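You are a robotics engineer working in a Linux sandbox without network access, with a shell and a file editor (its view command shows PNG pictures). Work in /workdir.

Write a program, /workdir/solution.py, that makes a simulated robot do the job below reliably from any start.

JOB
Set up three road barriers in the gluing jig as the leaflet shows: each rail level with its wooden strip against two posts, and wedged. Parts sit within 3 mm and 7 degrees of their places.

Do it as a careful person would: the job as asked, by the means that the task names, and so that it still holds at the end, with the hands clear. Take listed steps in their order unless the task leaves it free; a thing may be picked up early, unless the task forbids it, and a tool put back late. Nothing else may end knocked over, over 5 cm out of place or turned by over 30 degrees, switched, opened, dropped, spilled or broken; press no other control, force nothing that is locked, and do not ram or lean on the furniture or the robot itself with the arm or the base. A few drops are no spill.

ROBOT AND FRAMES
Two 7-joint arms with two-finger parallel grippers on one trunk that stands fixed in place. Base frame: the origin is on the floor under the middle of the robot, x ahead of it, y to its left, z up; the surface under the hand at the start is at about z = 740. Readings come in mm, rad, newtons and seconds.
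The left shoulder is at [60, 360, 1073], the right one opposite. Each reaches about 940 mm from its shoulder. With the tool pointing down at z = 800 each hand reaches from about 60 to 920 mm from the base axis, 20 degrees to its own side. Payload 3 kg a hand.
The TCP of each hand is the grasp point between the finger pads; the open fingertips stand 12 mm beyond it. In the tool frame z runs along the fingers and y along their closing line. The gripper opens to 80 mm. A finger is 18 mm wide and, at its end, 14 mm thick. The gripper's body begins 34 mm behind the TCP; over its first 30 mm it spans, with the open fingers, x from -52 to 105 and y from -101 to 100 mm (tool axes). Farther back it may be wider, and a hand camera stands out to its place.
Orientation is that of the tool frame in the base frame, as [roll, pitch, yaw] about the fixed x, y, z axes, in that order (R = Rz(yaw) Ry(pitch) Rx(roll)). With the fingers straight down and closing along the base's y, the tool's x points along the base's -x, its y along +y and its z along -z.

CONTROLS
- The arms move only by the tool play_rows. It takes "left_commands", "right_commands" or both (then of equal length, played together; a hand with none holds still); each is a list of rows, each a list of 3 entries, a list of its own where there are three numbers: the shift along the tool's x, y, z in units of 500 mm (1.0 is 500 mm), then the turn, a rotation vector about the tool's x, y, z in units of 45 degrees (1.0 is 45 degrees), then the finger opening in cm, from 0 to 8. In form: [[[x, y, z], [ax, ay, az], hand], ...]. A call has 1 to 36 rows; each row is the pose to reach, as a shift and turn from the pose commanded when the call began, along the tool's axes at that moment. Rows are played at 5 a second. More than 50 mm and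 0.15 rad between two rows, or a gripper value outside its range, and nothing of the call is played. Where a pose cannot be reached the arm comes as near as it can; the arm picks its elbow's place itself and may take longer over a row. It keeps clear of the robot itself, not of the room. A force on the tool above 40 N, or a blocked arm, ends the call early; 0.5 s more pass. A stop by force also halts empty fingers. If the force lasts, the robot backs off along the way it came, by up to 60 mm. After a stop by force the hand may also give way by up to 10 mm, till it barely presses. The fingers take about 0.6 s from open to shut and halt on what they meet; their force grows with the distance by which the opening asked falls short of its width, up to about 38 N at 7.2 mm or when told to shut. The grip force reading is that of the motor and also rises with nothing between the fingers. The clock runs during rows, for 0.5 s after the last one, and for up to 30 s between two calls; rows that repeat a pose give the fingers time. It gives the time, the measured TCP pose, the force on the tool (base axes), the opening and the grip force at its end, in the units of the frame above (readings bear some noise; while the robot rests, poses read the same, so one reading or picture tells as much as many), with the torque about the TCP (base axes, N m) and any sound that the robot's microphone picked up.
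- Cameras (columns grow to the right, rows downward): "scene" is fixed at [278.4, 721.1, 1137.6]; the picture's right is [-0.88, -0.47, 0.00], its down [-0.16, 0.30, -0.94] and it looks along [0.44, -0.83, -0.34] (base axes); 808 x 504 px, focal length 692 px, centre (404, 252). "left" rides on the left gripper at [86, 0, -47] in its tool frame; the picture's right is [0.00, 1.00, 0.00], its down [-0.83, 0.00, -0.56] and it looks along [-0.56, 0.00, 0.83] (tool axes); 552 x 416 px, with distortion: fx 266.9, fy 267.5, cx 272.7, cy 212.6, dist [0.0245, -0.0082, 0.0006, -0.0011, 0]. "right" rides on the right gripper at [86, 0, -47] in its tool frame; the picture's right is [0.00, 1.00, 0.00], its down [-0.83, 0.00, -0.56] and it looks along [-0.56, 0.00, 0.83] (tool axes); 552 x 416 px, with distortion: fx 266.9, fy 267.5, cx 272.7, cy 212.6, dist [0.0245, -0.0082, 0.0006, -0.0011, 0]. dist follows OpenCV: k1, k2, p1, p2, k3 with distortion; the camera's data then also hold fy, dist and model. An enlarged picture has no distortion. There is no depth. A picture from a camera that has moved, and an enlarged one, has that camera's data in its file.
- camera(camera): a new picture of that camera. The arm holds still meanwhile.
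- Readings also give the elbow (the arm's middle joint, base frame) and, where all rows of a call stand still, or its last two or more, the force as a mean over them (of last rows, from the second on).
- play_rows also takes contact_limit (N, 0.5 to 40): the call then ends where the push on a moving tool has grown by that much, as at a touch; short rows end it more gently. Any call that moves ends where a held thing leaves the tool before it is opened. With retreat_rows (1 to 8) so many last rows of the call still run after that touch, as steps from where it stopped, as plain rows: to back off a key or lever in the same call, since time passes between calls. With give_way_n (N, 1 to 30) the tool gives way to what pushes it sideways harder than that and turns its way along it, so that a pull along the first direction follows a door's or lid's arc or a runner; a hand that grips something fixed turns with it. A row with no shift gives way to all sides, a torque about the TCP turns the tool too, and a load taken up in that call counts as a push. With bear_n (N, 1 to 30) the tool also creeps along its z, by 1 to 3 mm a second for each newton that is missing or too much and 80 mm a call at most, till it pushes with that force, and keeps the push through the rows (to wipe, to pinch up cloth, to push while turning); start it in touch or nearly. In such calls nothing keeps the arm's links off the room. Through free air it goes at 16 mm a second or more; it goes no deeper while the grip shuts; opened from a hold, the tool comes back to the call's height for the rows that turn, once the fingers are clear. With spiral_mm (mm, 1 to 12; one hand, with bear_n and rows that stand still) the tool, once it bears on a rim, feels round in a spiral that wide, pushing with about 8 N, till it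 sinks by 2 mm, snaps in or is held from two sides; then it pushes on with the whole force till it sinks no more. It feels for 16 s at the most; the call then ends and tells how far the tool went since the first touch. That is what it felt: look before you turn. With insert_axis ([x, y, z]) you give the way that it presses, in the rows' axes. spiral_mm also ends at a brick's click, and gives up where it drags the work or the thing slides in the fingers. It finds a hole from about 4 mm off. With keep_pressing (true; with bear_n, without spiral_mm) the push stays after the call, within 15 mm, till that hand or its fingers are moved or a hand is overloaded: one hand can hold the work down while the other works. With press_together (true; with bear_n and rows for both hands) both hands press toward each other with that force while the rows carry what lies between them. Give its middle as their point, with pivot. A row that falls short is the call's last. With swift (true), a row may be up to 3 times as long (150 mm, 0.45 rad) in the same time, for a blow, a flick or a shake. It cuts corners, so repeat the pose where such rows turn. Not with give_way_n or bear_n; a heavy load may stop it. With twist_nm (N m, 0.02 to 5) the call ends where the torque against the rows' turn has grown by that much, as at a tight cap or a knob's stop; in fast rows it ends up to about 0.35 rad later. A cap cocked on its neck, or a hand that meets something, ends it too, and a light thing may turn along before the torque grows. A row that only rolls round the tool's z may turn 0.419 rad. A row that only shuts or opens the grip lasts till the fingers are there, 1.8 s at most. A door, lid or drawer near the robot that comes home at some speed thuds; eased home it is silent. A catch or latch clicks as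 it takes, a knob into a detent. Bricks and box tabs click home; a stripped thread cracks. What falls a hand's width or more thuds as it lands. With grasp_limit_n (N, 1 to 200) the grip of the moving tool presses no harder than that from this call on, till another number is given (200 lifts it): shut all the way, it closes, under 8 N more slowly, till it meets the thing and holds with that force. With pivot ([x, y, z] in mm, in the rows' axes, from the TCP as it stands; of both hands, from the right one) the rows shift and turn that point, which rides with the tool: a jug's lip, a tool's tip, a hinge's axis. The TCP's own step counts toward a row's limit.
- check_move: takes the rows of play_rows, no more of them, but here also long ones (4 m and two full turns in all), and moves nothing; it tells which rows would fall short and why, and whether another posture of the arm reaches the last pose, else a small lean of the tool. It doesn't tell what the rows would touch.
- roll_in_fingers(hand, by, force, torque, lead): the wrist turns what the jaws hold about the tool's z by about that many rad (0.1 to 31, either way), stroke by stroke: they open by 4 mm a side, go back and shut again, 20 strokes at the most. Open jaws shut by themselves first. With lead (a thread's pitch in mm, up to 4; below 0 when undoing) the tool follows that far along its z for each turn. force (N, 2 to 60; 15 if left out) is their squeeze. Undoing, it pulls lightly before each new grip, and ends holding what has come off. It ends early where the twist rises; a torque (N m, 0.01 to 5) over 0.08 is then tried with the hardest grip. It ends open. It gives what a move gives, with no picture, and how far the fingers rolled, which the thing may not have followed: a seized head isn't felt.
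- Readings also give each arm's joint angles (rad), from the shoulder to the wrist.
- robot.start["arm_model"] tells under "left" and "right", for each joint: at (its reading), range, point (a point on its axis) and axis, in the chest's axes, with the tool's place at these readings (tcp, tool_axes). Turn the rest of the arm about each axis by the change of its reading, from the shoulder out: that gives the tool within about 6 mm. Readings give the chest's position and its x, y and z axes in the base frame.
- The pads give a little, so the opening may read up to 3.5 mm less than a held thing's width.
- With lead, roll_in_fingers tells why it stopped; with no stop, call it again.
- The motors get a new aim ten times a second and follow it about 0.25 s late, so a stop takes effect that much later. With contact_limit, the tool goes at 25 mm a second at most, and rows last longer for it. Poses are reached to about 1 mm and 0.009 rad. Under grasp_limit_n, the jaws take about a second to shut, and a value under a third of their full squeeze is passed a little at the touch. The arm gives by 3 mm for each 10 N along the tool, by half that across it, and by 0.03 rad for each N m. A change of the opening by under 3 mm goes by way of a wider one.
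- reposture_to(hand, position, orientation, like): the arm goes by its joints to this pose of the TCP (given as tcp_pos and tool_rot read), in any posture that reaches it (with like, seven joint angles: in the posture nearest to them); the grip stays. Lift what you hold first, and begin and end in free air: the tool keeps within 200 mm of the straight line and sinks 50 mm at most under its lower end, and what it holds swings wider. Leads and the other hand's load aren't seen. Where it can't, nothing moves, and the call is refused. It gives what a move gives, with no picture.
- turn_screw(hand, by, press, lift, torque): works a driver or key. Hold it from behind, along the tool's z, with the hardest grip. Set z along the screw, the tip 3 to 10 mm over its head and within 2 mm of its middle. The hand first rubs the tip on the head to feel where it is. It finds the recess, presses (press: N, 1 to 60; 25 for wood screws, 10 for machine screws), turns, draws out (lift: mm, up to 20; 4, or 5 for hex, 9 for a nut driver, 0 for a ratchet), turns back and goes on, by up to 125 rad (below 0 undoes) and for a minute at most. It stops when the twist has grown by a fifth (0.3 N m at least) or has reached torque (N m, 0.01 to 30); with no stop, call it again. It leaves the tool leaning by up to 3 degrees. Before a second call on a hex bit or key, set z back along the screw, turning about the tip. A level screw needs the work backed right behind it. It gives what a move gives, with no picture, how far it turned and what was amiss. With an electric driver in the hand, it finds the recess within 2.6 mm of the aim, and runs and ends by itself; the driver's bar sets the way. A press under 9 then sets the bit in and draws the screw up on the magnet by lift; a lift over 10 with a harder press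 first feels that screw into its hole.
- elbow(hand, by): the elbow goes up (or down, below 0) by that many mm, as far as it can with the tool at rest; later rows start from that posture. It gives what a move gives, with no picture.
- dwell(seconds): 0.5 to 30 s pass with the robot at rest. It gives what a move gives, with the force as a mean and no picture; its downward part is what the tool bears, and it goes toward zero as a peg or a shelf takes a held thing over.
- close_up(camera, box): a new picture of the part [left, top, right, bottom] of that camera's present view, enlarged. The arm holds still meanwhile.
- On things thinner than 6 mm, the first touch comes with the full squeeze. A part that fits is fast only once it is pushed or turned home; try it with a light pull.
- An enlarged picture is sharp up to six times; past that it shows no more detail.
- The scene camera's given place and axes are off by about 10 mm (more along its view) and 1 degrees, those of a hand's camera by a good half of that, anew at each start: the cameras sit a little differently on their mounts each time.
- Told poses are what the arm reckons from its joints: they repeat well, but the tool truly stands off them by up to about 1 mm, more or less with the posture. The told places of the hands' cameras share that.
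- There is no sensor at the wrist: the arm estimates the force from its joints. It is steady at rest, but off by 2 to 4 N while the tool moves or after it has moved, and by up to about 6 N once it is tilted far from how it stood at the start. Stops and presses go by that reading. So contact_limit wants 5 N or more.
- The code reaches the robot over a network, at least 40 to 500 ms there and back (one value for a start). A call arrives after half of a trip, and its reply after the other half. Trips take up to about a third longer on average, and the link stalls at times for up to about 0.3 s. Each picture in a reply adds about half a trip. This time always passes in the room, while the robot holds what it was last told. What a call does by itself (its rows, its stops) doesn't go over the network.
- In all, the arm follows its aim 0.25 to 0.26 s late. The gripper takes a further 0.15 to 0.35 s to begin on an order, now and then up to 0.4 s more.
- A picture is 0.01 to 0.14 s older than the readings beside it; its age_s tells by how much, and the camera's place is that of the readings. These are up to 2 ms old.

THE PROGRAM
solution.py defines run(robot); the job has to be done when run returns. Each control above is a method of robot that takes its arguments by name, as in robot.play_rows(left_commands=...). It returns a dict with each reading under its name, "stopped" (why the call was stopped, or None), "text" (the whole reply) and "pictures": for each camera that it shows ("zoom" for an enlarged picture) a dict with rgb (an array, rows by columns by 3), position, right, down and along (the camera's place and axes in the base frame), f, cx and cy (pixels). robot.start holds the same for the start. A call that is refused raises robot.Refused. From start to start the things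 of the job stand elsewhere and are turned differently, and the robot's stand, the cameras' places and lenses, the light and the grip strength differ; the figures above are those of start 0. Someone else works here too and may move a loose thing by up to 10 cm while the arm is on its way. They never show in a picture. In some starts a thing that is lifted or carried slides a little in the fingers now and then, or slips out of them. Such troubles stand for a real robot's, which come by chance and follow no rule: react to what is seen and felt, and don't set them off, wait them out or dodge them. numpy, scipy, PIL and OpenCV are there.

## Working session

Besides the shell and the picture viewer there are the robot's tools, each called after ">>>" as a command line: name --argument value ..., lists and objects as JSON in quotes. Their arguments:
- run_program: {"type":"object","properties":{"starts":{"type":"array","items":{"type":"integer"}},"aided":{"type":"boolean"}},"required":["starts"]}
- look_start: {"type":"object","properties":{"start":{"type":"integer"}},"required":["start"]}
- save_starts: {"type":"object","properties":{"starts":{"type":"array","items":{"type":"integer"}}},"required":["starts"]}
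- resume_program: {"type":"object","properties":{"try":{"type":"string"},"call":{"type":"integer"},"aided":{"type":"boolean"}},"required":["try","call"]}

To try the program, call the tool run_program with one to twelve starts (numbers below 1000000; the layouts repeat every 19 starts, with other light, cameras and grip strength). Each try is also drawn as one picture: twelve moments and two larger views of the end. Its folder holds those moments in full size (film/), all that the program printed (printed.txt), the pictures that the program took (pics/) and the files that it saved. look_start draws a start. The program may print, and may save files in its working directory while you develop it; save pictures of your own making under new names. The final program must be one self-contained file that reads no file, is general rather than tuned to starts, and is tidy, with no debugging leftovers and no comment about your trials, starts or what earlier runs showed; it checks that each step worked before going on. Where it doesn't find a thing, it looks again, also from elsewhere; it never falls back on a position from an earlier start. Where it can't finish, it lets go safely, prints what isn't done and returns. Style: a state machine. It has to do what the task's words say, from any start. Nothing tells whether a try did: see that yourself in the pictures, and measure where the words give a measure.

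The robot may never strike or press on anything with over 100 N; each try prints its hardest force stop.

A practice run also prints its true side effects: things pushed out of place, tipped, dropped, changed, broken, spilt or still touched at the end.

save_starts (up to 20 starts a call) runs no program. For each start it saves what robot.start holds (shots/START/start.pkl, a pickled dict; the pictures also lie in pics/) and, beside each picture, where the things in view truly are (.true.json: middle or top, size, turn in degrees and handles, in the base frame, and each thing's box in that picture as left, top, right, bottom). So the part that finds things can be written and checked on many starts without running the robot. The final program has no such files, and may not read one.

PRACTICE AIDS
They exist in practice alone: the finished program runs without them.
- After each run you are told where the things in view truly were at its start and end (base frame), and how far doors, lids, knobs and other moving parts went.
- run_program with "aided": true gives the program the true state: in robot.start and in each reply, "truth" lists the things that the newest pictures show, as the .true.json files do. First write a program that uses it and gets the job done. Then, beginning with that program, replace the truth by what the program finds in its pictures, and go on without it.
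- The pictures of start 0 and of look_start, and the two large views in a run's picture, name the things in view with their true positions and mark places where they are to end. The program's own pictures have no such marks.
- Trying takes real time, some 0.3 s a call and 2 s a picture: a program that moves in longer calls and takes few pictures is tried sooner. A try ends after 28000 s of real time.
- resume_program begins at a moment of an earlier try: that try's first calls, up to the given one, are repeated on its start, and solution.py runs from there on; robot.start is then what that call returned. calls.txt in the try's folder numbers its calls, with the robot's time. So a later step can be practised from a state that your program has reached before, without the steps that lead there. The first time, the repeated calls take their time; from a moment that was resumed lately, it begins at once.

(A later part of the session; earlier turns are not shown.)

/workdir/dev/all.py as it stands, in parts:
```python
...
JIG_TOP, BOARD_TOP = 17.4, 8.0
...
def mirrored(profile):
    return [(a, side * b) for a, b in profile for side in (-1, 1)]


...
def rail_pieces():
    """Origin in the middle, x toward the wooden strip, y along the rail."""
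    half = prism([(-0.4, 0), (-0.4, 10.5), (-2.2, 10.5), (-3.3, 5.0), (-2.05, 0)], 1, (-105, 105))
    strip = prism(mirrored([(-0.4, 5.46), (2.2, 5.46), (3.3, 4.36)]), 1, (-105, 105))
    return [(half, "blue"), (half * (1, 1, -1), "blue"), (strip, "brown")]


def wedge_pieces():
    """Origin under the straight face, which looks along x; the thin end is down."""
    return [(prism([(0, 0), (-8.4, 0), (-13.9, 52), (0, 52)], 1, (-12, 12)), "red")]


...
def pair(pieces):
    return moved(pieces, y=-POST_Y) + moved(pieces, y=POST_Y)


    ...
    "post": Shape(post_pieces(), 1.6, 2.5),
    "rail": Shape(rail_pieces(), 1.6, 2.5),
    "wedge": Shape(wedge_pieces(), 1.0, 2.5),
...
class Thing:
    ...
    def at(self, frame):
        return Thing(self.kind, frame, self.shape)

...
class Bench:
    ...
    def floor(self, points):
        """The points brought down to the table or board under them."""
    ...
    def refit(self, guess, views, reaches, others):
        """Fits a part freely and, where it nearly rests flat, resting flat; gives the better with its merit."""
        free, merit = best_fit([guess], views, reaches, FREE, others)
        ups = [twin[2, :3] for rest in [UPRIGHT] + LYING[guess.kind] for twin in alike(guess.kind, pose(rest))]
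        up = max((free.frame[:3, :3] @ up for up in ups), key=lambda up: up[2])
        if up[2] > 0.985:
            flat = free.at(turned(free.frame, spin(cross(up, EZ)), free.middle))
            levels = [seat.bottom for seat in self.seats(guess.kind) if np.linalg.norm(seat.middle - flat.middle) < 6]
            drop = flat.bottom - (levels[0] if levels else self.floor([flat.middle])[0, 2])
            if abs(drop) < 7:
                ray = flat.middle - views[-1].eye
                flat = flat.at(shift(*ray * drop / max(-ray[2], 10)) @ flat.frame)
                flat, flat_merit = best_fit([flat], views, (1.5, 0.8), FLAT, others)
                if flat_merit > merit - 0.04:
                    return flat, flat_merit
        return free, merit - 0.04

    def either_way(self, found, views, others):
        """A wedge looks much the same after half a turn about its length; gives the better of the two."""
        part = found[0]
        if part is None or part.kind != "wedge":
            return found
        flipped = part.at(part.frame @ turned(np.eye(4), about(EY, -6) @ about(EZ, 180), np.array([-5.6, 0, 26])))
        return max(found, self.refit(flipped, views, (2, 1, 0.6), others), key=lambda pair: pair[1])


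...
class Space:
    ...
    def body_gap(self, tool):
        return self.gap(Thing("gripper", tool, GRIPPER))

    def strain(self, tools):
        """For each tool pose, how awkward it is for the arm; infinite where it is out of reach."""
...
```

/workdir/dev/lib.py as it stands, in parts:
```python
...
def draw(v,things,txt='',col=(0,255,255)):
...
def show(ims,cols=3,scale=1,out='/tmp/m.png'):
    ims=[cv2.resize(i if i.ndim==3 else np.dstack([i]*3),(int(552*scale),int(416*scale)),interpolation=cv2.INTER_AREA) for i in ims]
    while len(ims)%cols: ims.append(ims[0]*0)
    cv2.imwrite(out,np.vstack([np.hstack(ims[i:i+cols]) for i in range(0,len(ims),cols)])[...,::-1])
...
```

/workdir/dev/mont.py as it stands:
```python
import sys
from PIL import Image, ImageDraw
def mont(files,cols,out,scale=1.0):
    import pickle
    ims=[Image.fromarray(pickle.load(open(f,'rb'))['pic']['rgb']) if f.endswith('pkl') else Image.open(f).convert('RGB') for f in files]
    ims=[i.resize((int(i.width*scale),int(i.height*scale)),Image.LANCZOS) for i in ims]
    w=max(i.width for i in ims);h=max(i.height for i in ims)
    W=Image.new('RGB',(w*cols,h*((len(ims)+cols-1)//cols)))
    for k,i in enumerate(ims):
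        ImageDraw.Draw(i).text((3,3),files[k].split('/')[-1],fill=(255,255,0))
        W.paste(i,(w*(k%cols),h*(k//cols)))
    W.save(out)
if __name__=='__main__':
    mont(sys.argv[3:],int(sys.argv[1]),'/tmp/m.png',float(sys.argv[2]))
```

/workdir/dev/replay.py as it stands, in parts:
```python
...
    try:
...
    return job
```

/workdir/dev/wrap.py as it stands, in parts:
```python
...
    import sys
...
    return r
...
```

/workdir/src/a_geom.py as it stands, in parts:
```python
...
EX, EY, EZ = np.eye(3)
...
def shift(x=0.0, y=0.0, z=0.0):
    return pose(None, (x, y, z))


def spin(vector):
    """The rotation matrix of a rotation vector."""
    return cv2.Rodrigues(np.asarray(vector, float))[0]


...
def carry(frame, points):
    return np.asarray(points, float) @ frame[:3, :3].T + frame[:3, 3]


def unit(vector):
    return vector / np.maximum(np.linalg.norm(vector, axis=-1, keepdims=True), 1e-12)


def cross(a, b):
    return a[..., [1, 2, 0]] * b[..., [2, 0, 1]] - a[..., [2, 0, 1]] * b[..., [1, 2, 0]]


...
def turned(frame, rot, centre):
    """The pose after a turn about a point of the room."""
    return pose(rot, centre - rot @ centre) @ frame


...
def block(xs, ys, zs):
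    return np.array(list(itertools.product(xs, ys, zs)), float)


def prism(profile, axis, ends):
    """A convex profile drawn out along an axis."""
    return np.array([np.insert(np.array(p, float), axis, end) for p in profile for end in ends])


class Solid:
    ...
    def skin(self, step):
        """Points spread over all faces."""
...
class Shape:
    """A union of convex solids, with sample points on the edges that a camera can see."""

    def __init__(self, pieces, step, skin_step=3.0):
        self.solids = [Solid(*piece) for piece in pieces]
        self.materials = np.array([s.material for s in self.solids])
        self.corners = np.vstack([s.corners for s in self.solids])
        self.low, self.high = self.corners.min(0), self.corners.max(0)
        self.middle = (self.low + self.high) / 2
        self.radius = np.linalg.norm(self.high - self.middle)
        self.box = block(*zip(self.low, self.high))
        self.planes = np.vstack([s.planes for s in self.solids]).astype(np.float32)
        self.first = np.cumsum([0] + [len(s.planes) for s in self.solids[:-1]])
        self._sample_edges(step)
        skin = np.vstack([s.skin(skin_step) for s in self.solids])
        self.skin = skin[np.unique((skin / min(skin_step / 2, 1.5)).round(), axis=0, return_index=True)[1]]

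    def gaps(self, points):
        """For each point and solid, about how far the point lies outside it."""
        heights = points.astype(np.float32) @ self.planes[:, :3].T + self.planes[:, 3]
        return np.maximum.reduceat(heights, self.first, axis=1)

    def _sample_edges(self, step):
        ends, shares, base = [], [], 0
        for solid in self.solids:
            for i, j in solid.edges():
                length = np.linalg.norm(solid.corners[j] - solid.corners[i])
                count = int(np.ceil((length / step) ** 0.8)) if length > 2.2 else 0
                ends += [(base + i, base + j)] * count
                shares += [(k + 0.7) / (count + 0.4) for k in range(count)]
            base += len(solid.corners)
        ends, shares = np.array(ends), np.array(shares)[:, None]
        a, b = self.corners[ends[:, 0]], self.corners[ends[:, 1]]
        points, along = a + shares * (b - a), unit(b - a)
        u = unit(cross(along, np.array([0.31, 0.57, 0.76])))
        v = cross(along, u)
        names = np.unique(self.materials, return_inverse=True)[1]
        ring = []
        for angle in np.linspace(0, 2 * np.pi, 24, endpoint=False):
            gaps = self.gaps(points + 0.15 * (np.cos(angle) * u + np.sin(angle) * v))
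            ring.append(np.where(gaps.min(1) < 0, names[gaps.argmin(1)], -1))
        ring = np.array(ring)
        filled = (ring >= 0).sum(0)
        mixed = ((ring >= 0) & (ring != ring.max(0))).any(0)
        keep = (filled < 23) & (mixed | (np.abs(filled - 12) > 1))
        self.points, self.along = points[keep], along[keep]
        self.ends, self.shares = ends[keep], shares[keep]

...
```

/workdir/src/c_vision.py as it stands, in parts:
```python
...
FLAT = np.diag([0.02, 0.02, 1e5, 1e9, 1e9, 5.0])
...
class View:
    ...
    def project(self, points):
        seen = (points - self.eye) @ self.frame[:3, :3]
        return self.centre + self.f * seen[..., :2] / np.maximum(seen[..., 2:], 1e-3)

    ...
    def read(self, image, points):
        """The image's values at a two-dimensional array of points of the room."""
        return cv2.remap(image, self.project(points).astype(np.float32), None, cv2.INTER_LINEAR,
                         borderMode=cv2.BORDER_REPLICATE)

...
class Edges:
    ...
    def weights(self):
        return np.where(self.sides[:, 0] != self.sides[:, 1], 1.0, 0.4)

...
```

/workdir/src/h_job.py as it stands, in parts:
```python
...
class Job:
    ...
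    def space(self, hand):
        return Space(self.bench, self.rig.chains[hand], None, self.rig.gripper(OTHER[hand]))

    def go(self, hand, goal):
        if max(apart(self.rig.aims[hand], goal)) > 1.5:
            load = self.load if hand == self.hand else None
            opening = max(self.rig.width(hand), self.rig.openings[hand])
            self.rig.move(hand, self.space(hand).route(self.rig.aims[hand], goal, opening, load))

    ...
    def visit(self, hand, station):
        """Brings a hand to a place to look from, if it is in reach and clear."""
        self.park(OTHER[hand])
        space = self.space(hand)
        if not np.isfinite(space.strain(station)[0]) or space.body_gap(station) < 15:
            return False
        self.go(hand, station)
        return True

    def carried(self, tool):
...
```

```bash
        """Lines the held part up with its place by sight and lowers it in by touch."""
        rig, hand, goal, kind = self.rig, self.hand, self.plan.goal, self.load.kind
        offsets = [shift(*self.bench.jig.frame[:3, :3] @ (x, 0, z)) for x, z in WAYS_IN[kind]]

        def tool(offset):
            return inverse(self.fix) @ offset @ goal @ inverse(self.load.frame)

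        self.go(hand, self.carried(tool(offsets[0])))
        self.measure_at_jig(goal)
        for _ in range(4):
            space, home = self.space(hand), goal @ inverse(self.load.frame)
            if min(space.body_gap(home), space.finger_gap(home, rig.width(hand) + 4)) < -0.5:
                raise Trouble(f"the {kind} has slid too far in the fingers")
            rig.feel(hand, [tool(offset) for offset in offsets[:2]], 7)
            distance, angle = miss(kind, self.measure_at_jig(goal).frame, offsets[1] @ goal)
            if distance < 2.5 and angle < 2.5:
                rig.feel(hand, [tool(offset) for offset in offsets[1:]], 10)
                part = self.measure_at_jig(goal)
                if self.bench.place_of(part) == self.plan.place:
                    self.let_go()
                    self.bench.parts.append(part)
                    return self.verify
            rig.feel(hand, [shift(z=tool(offsets[0])[2, 3] - rig.aims[hand][2, 3]) @ rig.aims[hand]], 15)
            self.measure_at_jig(goal)
        raise Trouble(f"the {kind} does not go into its place")

    def verify(self):
        """Checks that the part stayed in its place when the fingers left it."""
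        part = self.bench.parts[-1]
        view = self.rig.zoom(self.hand, part.box, 30)
        self.register(view)
        seen, merit = best_fit([part.at(self.plan.goal)], [view], (2, 1, 0.6), STEADY / 10, self.bench.things(part))
        part.frame, part.views = seen.frame, [view]
        if merit < 0.35:
            self.bench.parts.remove(part)
            raise Trouble(f"the {part.kind} did not stay in its place")
        return self.choose

    def look_over_jig(self):
        """Finds anew, from two sides, which places of the jig are filled."""
        bench, views = self.bench, []
        for hand in HANDS:
            if self.visit(hand, camera_aimed(bench.jig.middle, 300, -35 * SIDE[hand], 30)):
                views.append(self.rig.zoom(hand, bench.jig.box))
                self.register(views[-1])
        before, bench.parts = bench.things(), bench.loose()
        for place, (kind, _) in enumerate(PLACES):
            others = [thing for thing in before if bench.place_of(thing) != place]
            part, merit = best_fit([Thing(kind, bench.goal(place))], views, (2, 1, 0.6), STEADY / 10, others)
            if merit > 0.4 and bench.has_room_for(part):
                bench.parts.append(part)

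    def inspect(self):
        self.look_over_jig()
        self.last_seen = self.bench.jig.middle
        return self.search if self.bench.empty_places() else self.finish

    def recover(self):
        """Gets the hands free and clear, then goes on from what can be seen."""
        rig = self.rig
        if self.load and rig.width(self.hand) < 2.0:
            self.load, self.last_seen = None, rig.aims[self.hand][:3, 3]
        self.withdraw()
        if self.load:
            return self.put_away
        if not self.calibrated:
            return self.calibrate
        return self.survey if self.last_seen is None else self.search

    def withdraw(self):
        rig = self.rig
        for hand in sorted(HANDS, key=lambda hand: hand == self.hand):
            empty = not (self.load and hand == self.hand)
            if empty and rig.openings[hand] == 0:
                rig.grip(hand, rig.width(hand) + 8)
            if empty and apart(*rig.aims.values())[0] < 150:
                rig.feel(hand, [backed(rig.aims[hand], 30), rig.aims[hand] @ shift(110, 0, -50)], 15)
            elif empty and rig.aims[hand][2, 3] < self.bench.table + 80:
                rig.feel(hand, [backed(rig.aims[hand], 30)], 15)
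            rise = self.bench.table + 125 - rig.aims[hand][2, 3]
            if rise > 0:
                rig.feel(hand, [shift(z=rise) @ rig.aims[hand]], 15)
            if empty and rig.openings[hand] < OPEN:
                rig.grip(hand, OPEN)

    def put_away(self):
        """Plans to leave the held part on the table, so that it can be gripped afresh."""
        self.park(OTHER[self.hand])
        grip = Grip(inverse(self.load.frame), self.rig.width(self.hand), 0, False)
        planner = Planner(self.rig, self.bench, self.load, self.parks)
        self.plan = planner.onto_table({self.hand: [(0, grip, 0)]}, planner.resting_turns())
        return self.set_down

    def finish(self):
        """Takes the hands clear and tells what is not done."""
        for step in (self.withdraw, lambda: self.park("left"), lambda: self.park("right")):
            try:
                step()
            except Trouble as trouble:
                print(f"Trouble while taking the hands clear: {trouble}")
        empty = self.bench.empty_places() if self.calibrated else range(len(PLACES))
        for kind in NEEDED:
            count = sum(PLACES[place][0] == kind for place in empty)
            if count:
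                print(f"Not done: {count} of {NEEDED[kind]} {kind}s are not in place.")
        if not empty:
            print("All three barriers are set up and wedged.")


def run(robot):
    Job(robot).run()
E
cat > dev/wrap.py <<'E'


# ======== development harness
import pickle as _pk, time as _tm, traceback as _tb, zlib as _zl
np.set_printoptions(suppress=True, precision=2, linewidth=220)
_KINDS={'large barrier post':'post','large barrier rail':'rail','red wedge':'wedge','finished sample barrier':'sample','gluing jig':'jig','post board':'post board','rail board':'rail board','barrier leaflet':'leaflet'}
class _Stop(Exception): pass
class _G: f=None; n=0; t0=0; truth=[]; job=None; t=0
def _log(*a): print('%3d %4.0f'%(_G.n,_tm.time()-_G.t0),*a,file=_G.f,flush=True)
def _desc(t):
    if t is None: return 'None'
    s='%s %s tilt %.1f yaw %.1f'%(t.kind,t.middle.round(1),tilt(t.frame),heading(t.frame[:,1])-90)
    c=[(np.linalg.norm(np.array(u['centre'])-t.middle),i) for i,u in enumerate(_G.truth) if _KINDS.get(u['name'])==t.kind]
    if c:
        u=_G.truth[min(c)[1]]; s+=' | true d %.1f tilt %s yaw %s'%(min(c)[0],u['tilt'],u['yaw']+90)
    return s
class _Rec:
    def __init__(s,r):
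        s.r=r; s.start=r.start; s.Refused=r.Refused; s.f=open('rec.pkl','wb'); _pk.dump(dict(r.start),s.f); _G.truth=r.start.get('truth',[])
    def __getattr__(s,name):
        def call(**k):
            out=getattr(s.r,name)(**k); _G.n+=1; _G.truth=out.get('truth',_G.truth)
            o=dict(out); o['pictures']={c:dict(p,rgb=cv2.imencode('.png',p['rgb'])[1]) for c,p in out.get('pictures',{}).items()}
            _pk.dump((name,k,o),s.f); s.f.flush()
            return out
        return call
def _hook(cls,name,fmt,before=False):
    f=getattr(cls,name)
    def g(self,*a,**k):
        if before: _log(fmt(self,*a))
        r=f(self,*a,**k)
        if not before:
            m=fmt(self,r,*a)
            if m: _log('  ',m)
        return r
    g.__name__=name; setattr(cls,name,g)
def _state(n):
    def fmt(self):
        if n==STOP_AT: raise _Stop
        p=self.plan
        return n.upper()+(' %s %s cost %.0f grip %s w%.0f open %.0f lean %.0f place %s goal %s%s'%(p.hand,_desc(p.part),p.cost,p.grip.frame[:3,3].round(0),p.grip.width,p.opening,180-tilt(p.part.frame@p.grip.frame),p.place,p.goal[:3,3].round(0),' HANDOVER' if p.taker else '') if n=='fetch' else '')
    return fmt
for _n in 'calibrate find_fixtures survey search choose fetch hand_over set_down set_in verify inspect recover put_away finish'.split(): _hook(Job,_n,_state(_n),True)
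_bf=best_fit
def best_fit(guesses,views,*a,**k):
    r=_bf(guesses,views,*a,**k)
    import sys
    who=sys._getframe(1).f_code.co_name
    if who not in('refit',): _log('    ',who,'%.2f'%r[1],_desc(r[0]),'moved %.1f %.1f'%miss(r[0].kind,r[0].frame,guesses[0].frame))
    return r
_hook(Bench,'recognise',lambda s,r,kind,v,p,*a:'recognise %s at %s: %.2f %s'%(kind,p.mean(0).round(),r[1],_desc(r[0])))
_hook(Job,'recheck',lambda s,r,h,p:'recheck %s %.2f %s'%(r,judge(p,p.views[-1:],s.bench.things(p))[0],_desc(p)))
_hook(Rig,'feel',lambda s,r,h,g,l:'feel %s %s short %s F %s w %.1f'%(h,r and s.readings['stopped'][:60],(s.reading(h)-g[-1])[:3,3].round(1),s.force(h),s.width(h)))
_hook(Rig,'grip',lambda s,r,h,o:o<80 and 'grip %s %.1f -> %.1f F %s'%(h,o,s.width(h),s.force(h)))
_ti=Trouble.__init__
def _tinit(s,m): _log('TROUBLE',m); _ti(s,m)
Trouble.__init__=_tinit
def run(robot):
    _G.f=open('log.txt','w'); _G.t0=_tm.time(); job=_G.job=Job(_Rec(robot))
    try: job.run()
    except _Stop: pass
    except Exception: _log(_tb.format_exc()); print('CRASH',_tb.format_exc()[-300:])
    for t in job.bench.things(): _log('END',_desc(t),job.bench.place_of(t))
    for h,m in job.rig.mounts.items(): _log('mount',h,m[:3,3],np.degrees(rotvec(m[:3,:3])))
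    print('real s',round(_tm.time()-_G.t0),'troubles',job.troubles)
E
cat > dev/build.sh <<'E'
#!/bin/bash
# dev/build.sh            -> clean solution.py ;  dev/build.sh dev [STOP_AT] -> with logging harness
cd /workdir
if [ "$1" = dev ]; then (cat src/*.py; echo; echo "STOP_AT='$2'"; cat dev/wrap.py) > solution.py; else cat src/*.py > solution.py; fi
python3 -m py_compile solution.py && rm -rf __pycache__
E
chmod +x dev/build.sh
python3 - <<'E'
s=open('/workdir/src/c_vision.py').read()
s=s.replace('''    def project(self''','''    def without_blockers(self):
        self.blockers = []
        return self

    def project(self''')
open('/workdir/src/c_vision.py','w').write(s)
E
cat > dev/replay.py <<'E'
"""replay a recorded run: exec this, then job=replay('runs/xxx', upto=N); hooks log to /tmp/replay.txt"""
exec(open('/workdir/dev/lib.py').read())
STOP_AT=''
exec(compile(open('/workdir/dev/wrap.py').read(),'/workdir/dev/wrap.py','exec'))
def load(d):
    f=open(d+'/rec.pkl','rb'); start=pickle.load(f); calls=[]
    try:
        while 1: calls.append(pickle.load(f))
    except Exception: pass
    return start,calls
def decode(o): return dict(o,pictures={c:dict(p,rgb=cv2.imdecode(p['rgb'],-1)) for c,p in o['pictures'].items()})
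class Replay:
    class Refused(Exception): pass
    def __init__(s,d,upto): s.start,s.calls=load(d); s.upto=min(upto,len(s.calls)); _G.n=0; _G.truth=s.start.get('truth',[])
    def __getattr__(s,name):
        def call(**k):
            if _G.n>=s.upto: raise _Stop
            n,k0,o=s.calls[_G.n]
            if n!=name: print('diverged at',_G.n,n,name); raise _Stop
            _G.n+=1; _G.truth=o.get('truth',_G.truth)
            return decode(o)
        return call
def replay(d,upto=99999,out='/tmp/replay.txt'):
    _G.f=open(out,'w'); _G.t0=time.time(); job=_G.job=Job(Replay(d,upto))
    try: job.run()
    except _Stop: pass
    return job
E
dev/build.sh dev fetch && python3 - <<'E'
exec(open('/workdir/dev/lib.py').read())
print({k:len(v) for k,v in GRIPS.items()})
st=pickle.load(open('shots/1/start.pkl','rb'))
class R: start=st
j=Job(R)
for h in HANDS:
    sp=j.space(h); print(sp.chain.solve(j.parks[h]),j.parks[h][:3,3],len(sp.route(j.rig.aims[h],j.parks[h],80)))
    for l in(45,-45): print(sp.chain.solve(meeting_pose(h,l,855)))
    for x in(310,380,440,520,620,760): print(x,[float(sp.strain(camera_station((x,y*SIDE[h],1070),0,20))[0].round()) for y in(-100,0,150,300,450,600)],end=' ')
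E
```

```text
{'post': 464, 'rail': 872, 'wedge': 1098}
(array([[ 0.07, -0.52,  0.  ,  2.8 ,  0.18,  0.76, -0.92]]), array([ True])) [ 429.48  319.12 1007.53] 8
(array([[ 0.53,  0.63,  0.  ,  1.75,  0.37,  1.48, -1.21]]), array([ True]))
(array([[ 0.71,  0.28,  0.  ,  2.39, -1.89,  0.51,  0.91]]), array([ True]))
310 [2.0, 2.0, 2.0, 1.0, 2.0, 2.0] 380 [2.0, 2.0, 2.0, 1.0, 2.0, 2.0] 440 [inf, 2.0, 2.0, 1.0, 2.0, 2.0] 520 [inf, 2.0, 2.0, 1.0, 1.0, 2.0] 620 [inf, 3.0, 2.0, 1.0, 1.0, 2.0] 760 [inf, inf, inf, inf, inf, inf] (array([[ 0.07, -0.52,  0.  ,  2.8 ,  0.18,  0.76, -0.92]]), array([ True])) [ 429.48 -319.12 1007.53] 8
(array([[ 0.53,  0.63,  0.  ,  1.75,  0.37,  1.48, -1.21]]), array([ True]))
(array([[ 0.71,  0.28,  0.  ,  2.39, -1.89,  0.51,  0.91]]), array([ True]))
310 [2.0, 2.0, 2.0, 1.0, 2.0, 2.0] 380 [2.0, 2.0, 2.0, 1.0, 2.0, 2.0] 440 [inf, 2.0, 2.0, 1.0, 2.0, 2.0] 520 [2.0, 2.0, 2.0, 1.0, 1.0, 2.0] 620 [inf, 3.0, 2.0, 1.0, 1.0, 2.0] 760 [inf, inf, inf, inf, inf, inf] 
```

```bash
cd /workdir && python3 - <<'E'
s=open('/workdir/src/h_job.py').read()
s=s.replace('''        if not np.isfinite(space.strain(station)[0]) or space.body_gap(station) < 15:
            return False
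        self.go(hand, station)
        return True
''','''        for tool in (shift(x=-back) @ station for back in (0, 40, 80, 120)):
            if np.isfinite(space.strain(tool)[0]) and space.body_gap(tool) > 15:
                self.go(hand, tool)
                return True
        return False
''').replace("to a place to look from, if it is in reach and clear.","to a place to look from, or a little short of it; tells whether it could.")
open('/workdir/src/h_job.py','w').write(s)
E
dev/build.sh dev fetch
```

```text
(no output)
```

>>> run_program --starts '[1]' --aided true

```text
start 1: the program ran to its end; ended at 103 s after 80 calls; force stops 0; side effects: none; picture: runs/008_start1/film.png
truly, at the start (base frame, mm): gluing jig middle [740.0, -70.0, 763.0], turned -90.0 degrees; large barrier post middle [568.0, 366.0, 759.0], turned 122.0 degrees; large barrier post middle [599.0, 215.0, 759.0], turned -17.0 degrees; large barrier rail middle [556.0, -260.0, 743.0], turned 78.0 degrees; red wedge middle [644.0, 115.0, 774.0], turned 44.0 degrees; large barrier post middle [697.0, 381.0, 759.0], turned 157.0 degrees; large barrier post middle [740.0, 203.0, 767.0], turned -88.0 degrees; large barrier rail middle [697.0, -352.0, 764.0], turned -80.0 degrees; red wedge middle [710.0, 140.0, 774.0], turned -145.0 degrees; large barrier post middle [776.0, 382.0, 759.0], turned -31.0 degrees; large barrier post middle [797.0, 196.0, 767.0], turned -173.0 degrees; large barrier rail middle [741.0, -344.0, 764.0], turned -80.0 degrees; red wedge middle [828.0, 134.0, 774.0], turned -98.0 degrees; rail board middle [737.0, -345.0, 754.0], turned -80.0 degrees; finished sample barrier middle [813.0, -332.0, 767.0], turned -80.0 degrees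; post board middle [740.0, 205.0, 755.0], turned -90.0 degrees
truly, at the end (base frame, mm): gluing jig middle [740.0, -70.0, 763.0], turned -90.0 degrees; large barrier post middle [568.0, 366.0, 759.0], turned 122.0 degrees; large barrier post middle [599.0, 215.0, 759.0], turned -17.0 degrees; large barrier rail middle [556.0, -260.0, 743.0], turned 78.0 degrees; red wedge middle [644.0, 115.0, 774.0], turned 44.0 degrees; large barrier post middle [697.0, 381.0, 759.0], turned 157.0 degrees; large barrier post middle [740.0, 203.0, 767.0], turned -88.0 degrees; large barrier rail middle [697.0, -352.0, 764.0], turned -80.0 degrees; red wedge middle [710.0, 140.0, 774.0], turned -145.0 degrees; large barrier post middle [776.0, 382.0, 759.0], turned -31.0 degrees; large barrier post middle [797.0, 196.0, 767.0], turned -173.0 degrees; large barrier rail middle [741.0, -344.0, 764.0], turned -80.0 degrees; red wedge middle [828.0, 134.0, 774.0], turned -98.0 degrees; rail board middle [737.0, -345.0, 754.0], turned -80.0 degrees; finished sample barrier middle [813.0, -332.0, 767.0], turned -80.0 degrees; green rag middle [727.0, 476.0, 761.0], its own corners [[731.0, 537.0, 742.0], [645.0, 501.0, 742.0], [801.0, 497.0, 764.0], [829.0, 489.0, 741.0]], 24% lying open
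real s 99 troubles 0
```

```bash
cd /workdir && cut -c1-170 runs/008_start1/log.txt | head -120
```

```text
  0    0 CALIBRATE
  4    4      sight_jaws 0.64 jaws [ 430.1  317.1 1003.9] tilt 170.6 yaw -49.2 moved 0.5 1.0
  9    9      sight_jaws 0.59 jaws [ 430.7 -317.4 1004.3] tilt 170.3 yaw 49.7 moved 0.2 0.6
 14   14      find_fixture 0.64 jig [739.  -64.8 765.6] tilt 0.0 yaw 0.2 | true d 5.9 tilt 0 yaw 0.0 moved 3.2 0.2
 14   14      find_fixture 0.66 jig [738.6 -71.7 765.6] tilt 0.0 yaw -0.4 | true d 3.4 tilt 0 yaw 0.0 moved 0.9 0.4
 15   16      sight_jig 0.88 jig [740.9 -66.7 763.4] tilt 0.5 yaw 0.3 | true d 3.4 tilt 0 yaw 0.0 moved 5.1 0.9
 16   17      sight_jig 0.83 jig [738.9 -71.5 765. ] tilt 0.5 yaw -0.3 | true d 2.8 tilt 0 yaw 0.0 moved 0.6 0.5
 19   20      sight_jig 0.84 jig [740.4 -67.6 765.4] tilt 0.5 yaw 0.4 | true d 3.4 tilt 0 yaw 0.0 moved 2.4 0.8
 21   23      sight_jig 0.84 jig [741.9 -67.4 765.5] tilt 0.4 yaw 0.5 | true d 4.1 tilt 0 yaw 0.0 moved 1.8 0.9
 23   25      sight_jig 0.86 jig [742.4 -69.  765.9] tilt 0.5 yaw 0.4 | true d 3.9 tilt 0 yaw 0.0 moved 4.4 0.8
 25   27      sight_jig 0.78 jig [741.5 -67.9 765.6] tilt 0.5 yaw 0.2 | true d 3.7 tilt 0 yaw 0.0 moved 3.1 0.7
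 28   31      sight_jig 0.79 jig [739.9 -71.4 764.6] tilt 0.4 yaw -0.3 | true d 2.1 tilt 0 yaw 0.0 moved 1.6 0.4
 30   34      sight_jig 0.80 jig [739.8 -71.9 764.7] tilt 0.4 yaw -0.3 | true d 2.6 tilt 0 yaw 0.0 moved 3.0 0.4
 32   36      sight_jig 0.69 jig [741.3 -74.6 765.2] tilt 0.1 yaw -0.2 | true d 5.3 tilt 0 yaw 0.0 moved 2.7 0.1
 34   38      sight_jig 0.73 jig [740.4 -72.7 765.6] tilt 0.5 yaw -0.2 | true d 3.8 tilt 0 yaw 0.0 moved 3.9 0.5
 34   39 FIND_FIXTURES
 34   39      find_fixture 0.70 post board [740.4 205.1 755.5] tilt 0.0 yaw 0.1 moved 0.7 0.1
 34   39      find_fixture 0.54 rail board [ 735.7 -346.4  754.3] tilt 0.0 yaw 9.5 | true d 1.9 tilt 0 yaw 10.0 moved 1.1 0.5
 34   40      find_fixture 0.96 leaflet [982.9  52.2 875.8] tilt 0.0 yaw -10.7 | true d 20.7 tilt 0 yaw -11.0 moved 6.7 0.7
 34   40      find_fixtures 0.63 sample [ 814.8 -332.   767.2] tilt 0.0 yaw 10.0 | true d 1.8 tilt 0 yaw 10.0 moved 2.6 0.6
 37   44      register 0.78 jig [740.4 -69.9 766.1] tilt 0.0 yaw -0.0 | true d 3.1 tilt 0 yaw 0.0 moved 0.3 0.1
 40   49      register 0.73 jig [741.  -70.2 766. ] tilt 0.0 yaw 0.1 | true d 3.2 tilt 0 yaw 0.0 moved 0.5 0.1
 40   49      look_over_jig 0.00 post [ 818.2 -140.3  775.6] tilt 0.1 yaw -0.0 | true d 337.0 tilt 0 yaw -83.0 moved 1.9 0.1
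 40   49      look_over_jig 0.00 post [818.5  -0.2 774.8] tilt 0.2 yaw 0.1 | true d 197.5 tilt 0 yaw -83.0 moved 2.7 0.2
 40   49      look_over_jig 0.00 post [ 752.2 -140.3  775.3] tilt 0.1 yaw 0.0 | true d 339.4 tilt 0 yaw -83.0 moved 1.3 0.1
 40   49      look_over_jig 0.00 post [752.3  -0.1 774.8] tilt 0.1 yaw 0.1 | true d 201.2 tilt 0 yaw -83.0 moved 1.8 0.1
 40   49      look_over_jig 0.00 post [ 688.5 -140.3  775.7] tilt 0.1 yaw -0.0 | true d 347.3 tilt 0 yaw 2.0 moved 0.9 0.1
 40   49      look_over_jig 0.00 post [688.7  -0.2 774.5] tilt 0.1 yaw 0.1 | true d 209.7 tilt 0 yaw 2.0 moved 2.1 0.2
 40   49      look_over_jig 0.00 rail [801.8 -70.1 784.1] tilt 0.2 yaw 0.1 | true d 281.3 tilt 0 yaw 10.0 moved 0.6 0.2
 40   49      look_over_jig 0.00 rail [736.  -70.3 785.2] tilt 0.1 yaw 0.1 | true d 264.9 tilt 90 yaw 168.0 moved 1.6 0.1
 40   49      look_over_jig 0.00 rail [672.6 -70.3 785. ] tilt 0.2 yaw 0.1 | true d 226.6 tilt 90 yaw 168.0 moved 1.0 0.2
 40   49      look_over_jig 0.00 wedge [793.1 -70.9 784.3] tilt 0.0 yaw 0.0 | true d 208.1 tilt 0 yaw -8.0 moved 2.0 0.0
 40   49      look_over_jig 0.00 wedge [726.6 -70.5 783.9] tilt 0.1 yaw 0.1 | true d 203.3 tilt 0 yaw 134.0 moved 0.7 0.1
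 40   49      look_over_jig 0.00 wedge [662.8 -70.  783.7] tilt 0.0 yaw -0.0 | true d 186.2 tilt 0 yaw 134.0 moved 0.6 0.1
 40   49 SURVEY
 44   54    recognise wedge at [642. 107. 769.]: 0.91 wedge [644.2 115.5 774.7] tilt 1.7 yaw -226.5 | true d 0.9 tilt 0 yaw 134.0
 45   55    recognise wedge at [837. 127. 769.]: 0.89 wedge [827.9 134.4 775.3] tilt 1.7 yaw -8.4 | true d 1.4 tilt 0 yaw -8.0
 46   56    recognise wedge at [712. 131. 769.]: 0.94 wedge [710.  140.7 775.4] tilt 1.0 yaw -54.7 | true d 1.6 tilt 0 yaw -55.0
 47   57    recognise rail at [718. 397. 753.]: 0.00 rail [737.4 407.7 751.1] tilt 0.0 yaw -64.5 | true d 691.9 tilt 90 yaw 168.0
 48   58    recognise post at [604. 219. 753.]: 0.84 post [600.1 214.9 759.2] tilt 0.0 yaw 72.6 | true d 1.1 tilt 0 yaw 73.0
 49   59    recognise post at [790. 200. 753.]: 0.84 post [796.6 196.8 769.2] tilt 0.8 yaw -263.4 | true d 2.4 tilt 0 yaw -83.0
 50   59    recognise post at [580. 359. 753.]: 0.84 post [571.4 364.2 765.8] tilt 0.6 yaw 32.0 | true d 7.9 tilt 0 yaw 212.0
 51   60    recognise post at [736. 210. 753.]: 0.86 post [740.4 203.2 767.2] tilt 0.0 yaw 1.8 | true d 0.4 tilt 0 yaw 2.0
 52   61    recognise post at [771. 374. 753.]: 0.84 post [776.  380.8 761.5] tilt 0.5 yaw 59.1 | true d 2.8 tilt 0 yaw 59.0
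 53   63    recognise rail at [785.  59. 753.]: 0.00 rail [738.3  55.6 751.1] tilt 0.0 yaw -268.4 | true d 364.5 tilt 90 yaw 168.0
 53   64    recognise post at [785.  59. 753.]: 0.24 post [806.3  70.4 759. ] tilt 109.4 yaw -91.0 | true d 126.2 tilt 0 yaw -83.0
 54   66    recognise rail at [703. 545. 753.]: 0.00 rail [716.6 540.3 751.1] tilt 0.0 yaw -89.8 | true d 816.3 tilt 90 yaw 168.0
 55   68    recognise post at [893. 391. 753.]: 0.18 post [890.  409.8 755.9] tilt 103.5 yaw -201.5 | true d 117.4 tilt 0 yaw 59.0
 56   71    recognise post at [690.  59. 753.]: 0.09 post [699.8  39.4 770.2] tilt 112.0 yaw -180.2 | true d 168.5 tilt 0 yaw 2.0
 59   74    recheck True 0.89 wedge [642.6 117.  774.2] tilt 5.6 yaw -46.2 | true d 2.4 tilt 0 yaw 134.0
 60   75    recheck True 0.84 wedge [831.2 133.6 774.2] tilt 5.9 yaw -188.1 | true d 3.2 tilt 0 yaw -8.0
 61   76    recheck True 0.91 wedge [710.1 139.8 774.6] tilt 0.0 yaw -54.3 | true d 0.6 tilt 0 yaw -55.0
 62   77    recheck True 0.84 post [600.2 214.4 759.2] tilt 0.0 yaw 72.8 | true d 1.4 tilt 0 yaw 73.0
 63   77    recheck True 0.88 post [798.1 196.2 767.2] tilt 0.0 yaw -263.4 | true d 1.1 tilt 0 yaw -83.0
 64   78    recognise post at [571. 364. 759.]: 0.84 post [569.3 365.7 759.2] tilt 0.0 yaw 31.9 | true d 1.3 tilt 0 yaw 212.0
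 64   78    recheck True 0.84 post [569.3 365.7 759.2] tilt 0.0 yaw 31.9 | true d 1.3 tilt 0 yaw 212.0
 65   79    recheck True 0.85 post [741.  203.2 767.2] tilt 0.0 yaw 2.1 | true d 1.0 tilt 0 yaw 2.0
 66   80    recheck True 0.85 post [777.4 381.5 759.2] tilt 0.0 yaw 59.2 | true d 1.5 tilt 0 yaw 59.0
 67   82    recognise rail at [679. 398. 753.]: 0.00 rail [655.7 440.  751.1] tilt 0.0 yaw 25.3 | true d 707.1 tilt 90 yaw 168.0
 67   82    recognise post at [679. 398. 753.]: 0.90 post [697.6 380.9 759.2] tilt 0.0 yaw 66.8 | true d 0.6 tilt 0 yaw 247.0
 68   84    recognise rail at [780. 421. 753.]: 0.00 rail [794.3 424.5 751.1] tilt 0.0 yaw -69.0 | true d 724.8 tilt 90 yaw 168.0
 72   89    recognise rail at [ 569. -224.  753.]: 0.72 rail [ 567.1 -263.3  752.2] tilt 35.6 yaw -11.0 | true d 14.8 tilt 90 yaw 168.0
 73   91    recognise rail at [ 565. -208.  753.]: 0.79 rail [ 558.3 -261.1  743.9] tilt 90.0 yaw -10.7 | true d 2.7 tilt 90 yaw 168.0
 74   92    recognise rail at [ 745. -339.  753.]: 0.81 rail [ 742.3 -345.2  760.8] tilt 18.3 yaw -170.0 | true d 3.7 tilt 0 yaw 10.0
 75   93    recognise rail at [ 698. -350.  753.]: 0.80 rail [ 697.7 -352.4  765.1] tilt 0.0 yaw 9.8 | true d 1.3 tilt 0 yaw 10.0
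 78   96    recognise rail at [ 567. -263.  752.]: 0.78 rail [ 556.9 -261.2  743.9] tilt 90.0 yaw -11.6 | true d 1.7 tilt 90 yaw 168.0
 78   96    recheck True 0.78 rail [ 556.9 -261.2  743.9] tilt 90.0 yaw -11.6 | true d 1.7 tilt 90 yaw 168.0
 79   97    recheck True 0.74 rail [ 741.8 -344.9  761.6] tilt 9.9 yaw -170.4 | true d 2.7 tilt 0 yaw 10.0
 80   98    recheck True 0.79 rail [ 698.  -352.3  765.1] tilt 0.0 yaw 9.9 | true d 1.5 tilt 0 yaw 10.0
 80   98 CHOOSE
 80   99 END jig [740.5 -70.1 766.2] tilt 0.0 yaw 0.0 | true d 3.2 tilt 0 yaw 0.0 None
 80   99 END post board [740.6 205.2 755.5] tilt 0.0 yaw -0.0 None
 80   99 END rail board [ 737.3 -345.6  754.3] tilt 0.0 yaw 9.7 | true d 0.7 tilt 0 yaw 10.0 None
 80   99 END leaflet [982.7  52.1 875.8] tilt 0.0 yaw -10.8 None
 80   99 END sample [ 814.6 -332.2  767.2] tilt 0.0 yaw 10.0 | true d 1.6 tilt 0 yaw 10.0 None
 80   99 END wedge [642.6 117.  774.2] tilt 5.6 yaw -46.2 | true d 2.4 tilt 0 yaw 134.0 None
 80   99 END wedge [831.2 133.6 774.2] tilt 5.9 yaw -188.1 | true d 3.2 tilt 0 yaw -8.0 None
 80   99 END wedge [710.1 139.8 774.6] tilt 0.0 yaw -54.3 | true d 0.6 tilt 0 yaw -55.0 None
 80   99 END post [600.2 214.4 759.2] tilt 0.0 yaw 72.8 | true d 1.4 tilt 0 yaw 73.0 None
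 80   99 END post [798.1 196.2 767.2] tilt 0.0 yaw -263.4 | true d 1.1 tilt 0 yaw -83.0 None
 80   99 END post [569.3 365.7 759.2] tilt 0.0 yaw 31.9 | true d 1.3 tilt 0 yaw 212.0 None
 80   99 END post [741.  203.2 767.2] tilt 0.0 yaw 2.1 | true d 1.0 tilt 0 yaw 2.0 None
 80   99 END post [777.4 381.5 759.2] tilt 0.0 yaw 59.2 | true d 1.5 tilt 0 yaw 59.0 None
 80   99 END post [697.6 380.9 759.2] tilt 0.0 yaw 66.8 | true d 0.6 tilt 0 yaw 247.0 None
 80   99 END rail [ 556.9 -261.2  743.9] tilt 90.0 yaw -11.6 | true d 1.7 tilt 90 yaw 168.0 None
 80   99 END rail [ 741.8 -344.9  761.6] tilt 9.9 yaw -170.4 | true d 2.7 tilt 0 yaw 10.0 None
 80   99 END rail [ 698.  -352.3  765.1] tilt 0.0 yaw 9.9 | true d 1.5 tilt 0 yaw 10.0 None
 80   99 mount left [-1.56 -1.54  5.15] [-0.19 -0.63  0.04]
 80   99 mount right [-1.97 -4.28 -7.51] [-0.47  0.26 -0.3 ]
```

```bash
cd /workdir && export OMP_NUM_THREADS=1 && cat >> dev/replay.py <<'E'
import copy
def save(job,name):
    r=job.rig.robot; job.rig.robot=None; pickle.dump(job,open(f'/tmp/{name}.job','wb')); job.rig.robot=r
def restore(name): return pickle.load(open(f'/tmp/{name}.job','rb'))
def crop(v,im,P,half=70):
    c=v.project(np.array(P,float)).round().astype(int); h2=half*3//4
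    c=np.clip(c,(half,h2),v.size-(half,h2)); return cv2.resize(im[c[1]-h2:c[1]+h2,c[0]-half:c[0]+half],(552,416),interpolation=cv2.INTER_CUBIC)
E
cat > /tmp/r1.py <<'E'
exec(open('/workdir/dev/replay.py').read())
job=replay('runs/008_start1'); save(job,'a')
ims=[]
for p in job.bench.parts:
    if p.kind=='rail':
        ims+=[draw(p.views[0],[p]),crop(p.views[0],p.views[0].rgb,carry(p.frame,(0,90,0)),50),crop(p.views[1],p.views[1].rgb,carry(p.frame,(0,90,0)),50)]
show(ims)
E
rm -f /tmp/m.png; time python3 /tmp/r1.py
```

```text
Traceback (most recent call last):
  File "/tmp/r1.py", line 6, in <module>
    ims+=[draw(p.views[0],[p]),crop(p.views[0],p.views[0].rgb,carry(p.frame,(0,90,0)),50),crop(p.views[1],p.views[1].rgb,carry(p.frame,(0,90,0)),50)]
                                                                                               ~~~~~~~^^^
IndexError: list index out of range

real	0m19.873s
user	0m19.281s
sys	0m0.615s
```

View /tmp/m.png

```text
The path /tmp/m.png does not exist. Please provide a valid path.
```

```bash
cd /workdir && export OMP_NUM_THREADS=1 && sed -i "s/job=replay.*/job=restore('a')/; s/views\[1\]/views[-1]/g" /tmp/r1.py && python3 /tmp/r1.py && cp /tmp/m.png /tmp/m1.png && python3 dev/mont.py 3 1 runs/004_start4/p0{46,49,56}.pkl && python3 -c "
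import cv2,numpy as np
a=cv2.imread('/tmp/m1.png');b=cv2.imread('/tmp/m.png');cv2.imwrite('/tmp/m.png',np.vstack([a[:832],b[:416,:1656]]))"
```

```text
(no output)
```

View /tmp/m.png

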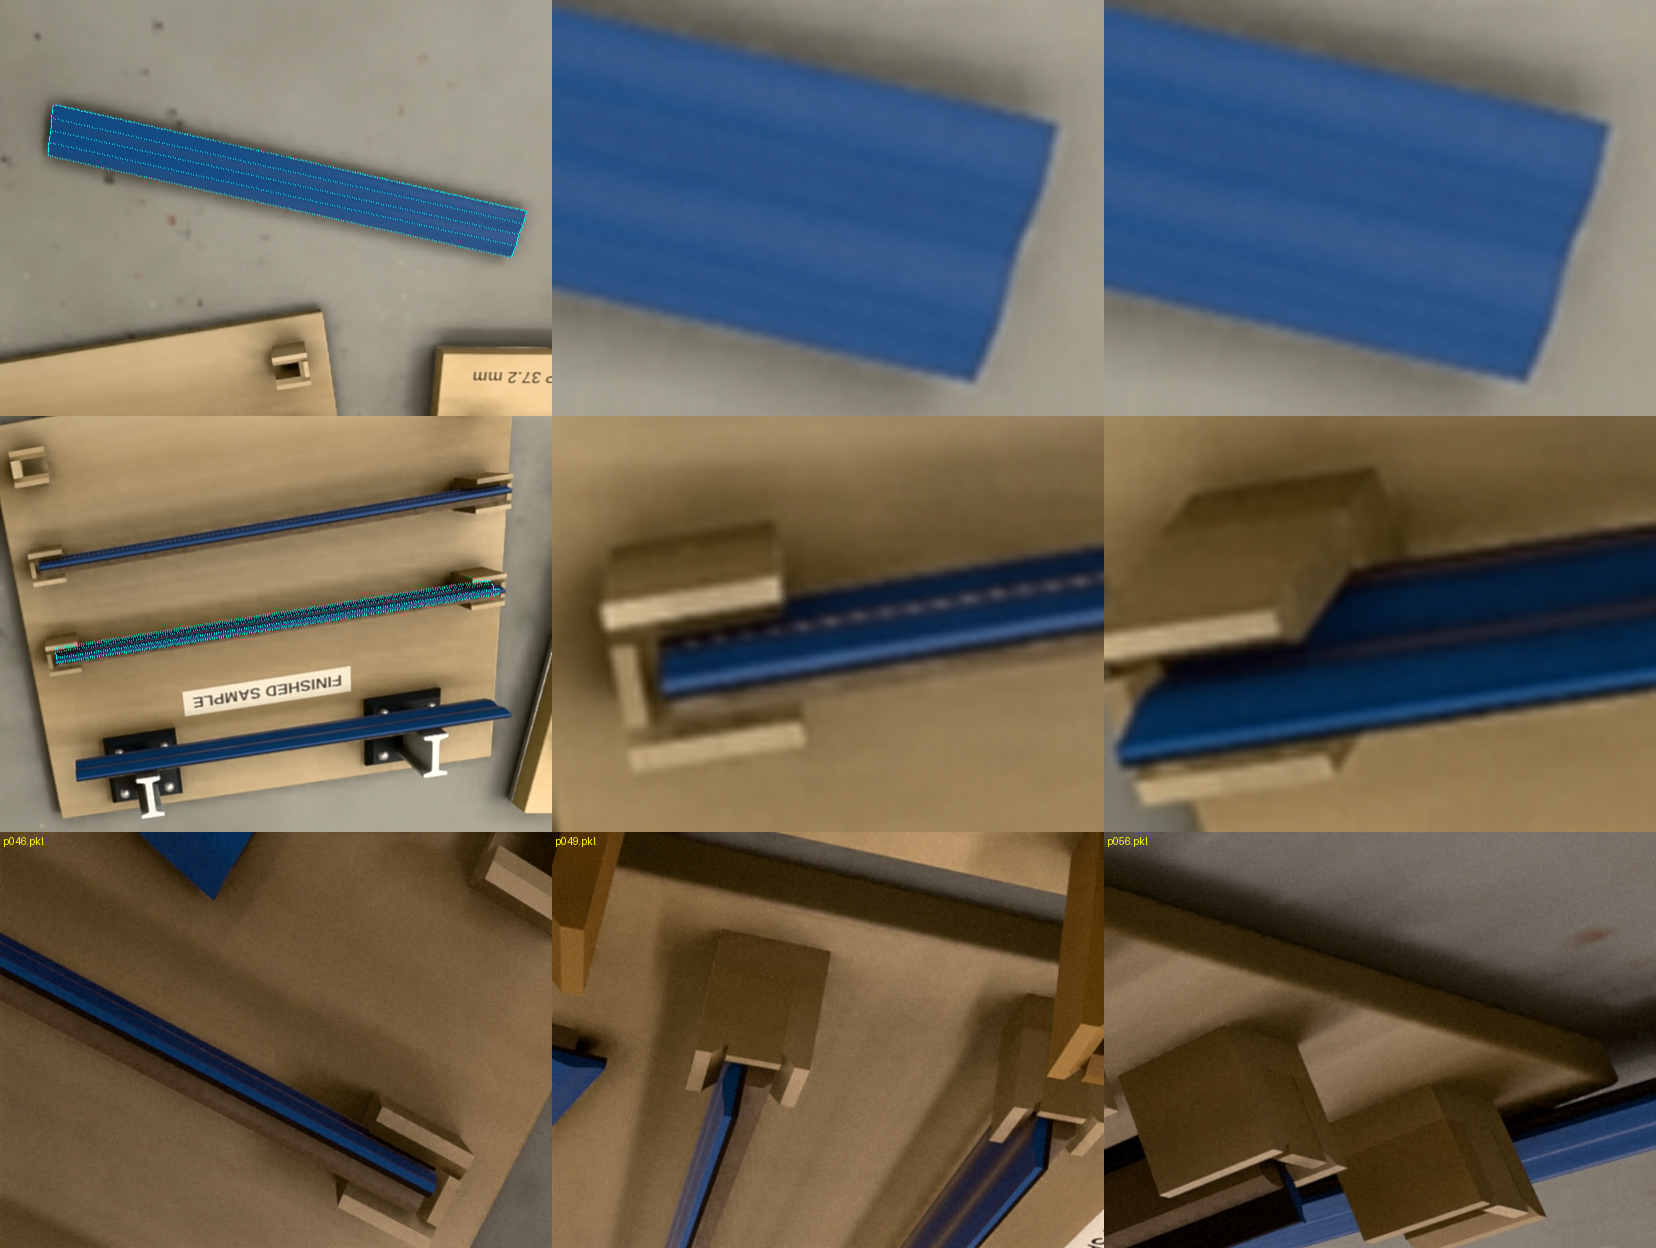

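```bash
cd /workdir && export OMP_NUM_THREADS=1 && cat > dev/ed.py <<'E'
def sub(f,*pairs):
    import glob
    p=glob.glob(f'/workdir/src/{f}_*.py')[0] if len(f)==1 else f
    s=open(p).read()
    for a,b in zip(pairs[::2],pairs[1::2]):
        assert s.count(a)==1,(s.count(a),a)
        s=s.replace(a,b)
    open(p,'w').write(s)
def between(f,a,b,new):
    import glob
    p=glob.glob(f'/workdir/src/{f}_*.py')[0]; s=open(p).read()
    assert s.count(a)==1,(s.count(a),a)
    i=s.index(a); j=s.index(b,i+1); open(p,'w').write(s[:i]+new+s[j:])
E
python3 - <<'E'
exec(open('/workdir/dev/ed.py').read())
between('b','    half = prism([(-0.4, 0)','\n\ndef wedge','''    half = prism([(-0.7, 0), (-0.7, 10.5), (-2.2, 10.5), (-3.3, 5.0), (-2.05, 0)], 1, (-105, 105))
    back = block((-0.7, -0.4), (-105, 105), (-10.5, 10.5))
    strip = prism(mirrored([(-0.4, 5.46), (2.2, 5.46), (3.3, 4.36)]), 1, (-105, 105))
    return [(half, "blue"), (half * (1, 1, -1), "blue"), (back, "dark"), (strip, "brown")]
''')
sub('b','Shape(rail_pieces(), 1.6, 2.5)','Shape(rail_pieces(), 0.9, 2.5, 30)')
sub('a','step, skin_step=3.0):','step, skin_step=3.0, most=60):','self._sample_edges(step)','self._sample_edges(step, most)','def _sample_edges(self, step):','def _sample_edges(self, step, most):',
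 'int(np.ceil((length / step) ** 0.8)) if length > 2.2 else 0','min(int(np.ceil((length / step) ** 0.8)), most) if length > min(1.5 * step, 2.2) else 0')
sub('c','''        return np.where(self.sides[:, 0] != self.sides[:, 1], 1.0, 0.4)''','''        """Outlines count fully, creases less, and those of the rail's rounded faces hardly."""
        creases = np.where(np.isin(self.sides[:, 0], ("blue", "brown")), 0.08, 0.4)
        return np.where(self.sides[:, 0] != self.sides[:, 1], 1.0, creases)''')
between('f','        if up[2] > 0.985:','    def either_way','''        if up[2] > (0.8 if guess.kind == "rail" else 0.98):
            flat = free.at(turned(free.frame, spin(unit(cross(up, EZ)) * np.arccos(min(up[2], 1))), free.middle))
            ray, seats = flat.middle - views[-1].eye, self.seats(guess.kind)
            levels = {round(seat.bottom - self.table, 1) for seat in seats} | {0.0, BOARD_TOP, JIG_TOP}
            for level in levels:
                drop = flat.bottom - self.table - level
                low = flat.at(shift(*ray * drop / max(-ray[2], 10)) @ flat.frame)
                borne = abs(self.floor([low.middle])[0, 2] - low.bottom) < 1 or any(
                    np.linalg.norm(seat.middle - low.middle) < 5 for seat in seats)
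                if abs(drop) < 14 and borne:
                    low, low_merit = best_fit([low], views, (1.5, 0.8), FLAT, others)
                    if not any((other.gaps(low.skin[::7]) < -2).mean() > 0.02 for other in others):
                        found.append((low, low_merit + 0.04))
        return max(found, key=lambda pair: pair[1])

''')
sub('f','''        ups = [twin''','''        found = [(free, merit - 0.08)]
        ups = [twin''')
sub('/workdir/dev/wrap.py',"if who not in('refit',):","if who not in('refit',) and not(who=='look_over_jig' and r[1]<.1) and not(who=='sight_jig' and r[1]>.6):")
E
dev/build.sh dev
```

```text
(no output)
```

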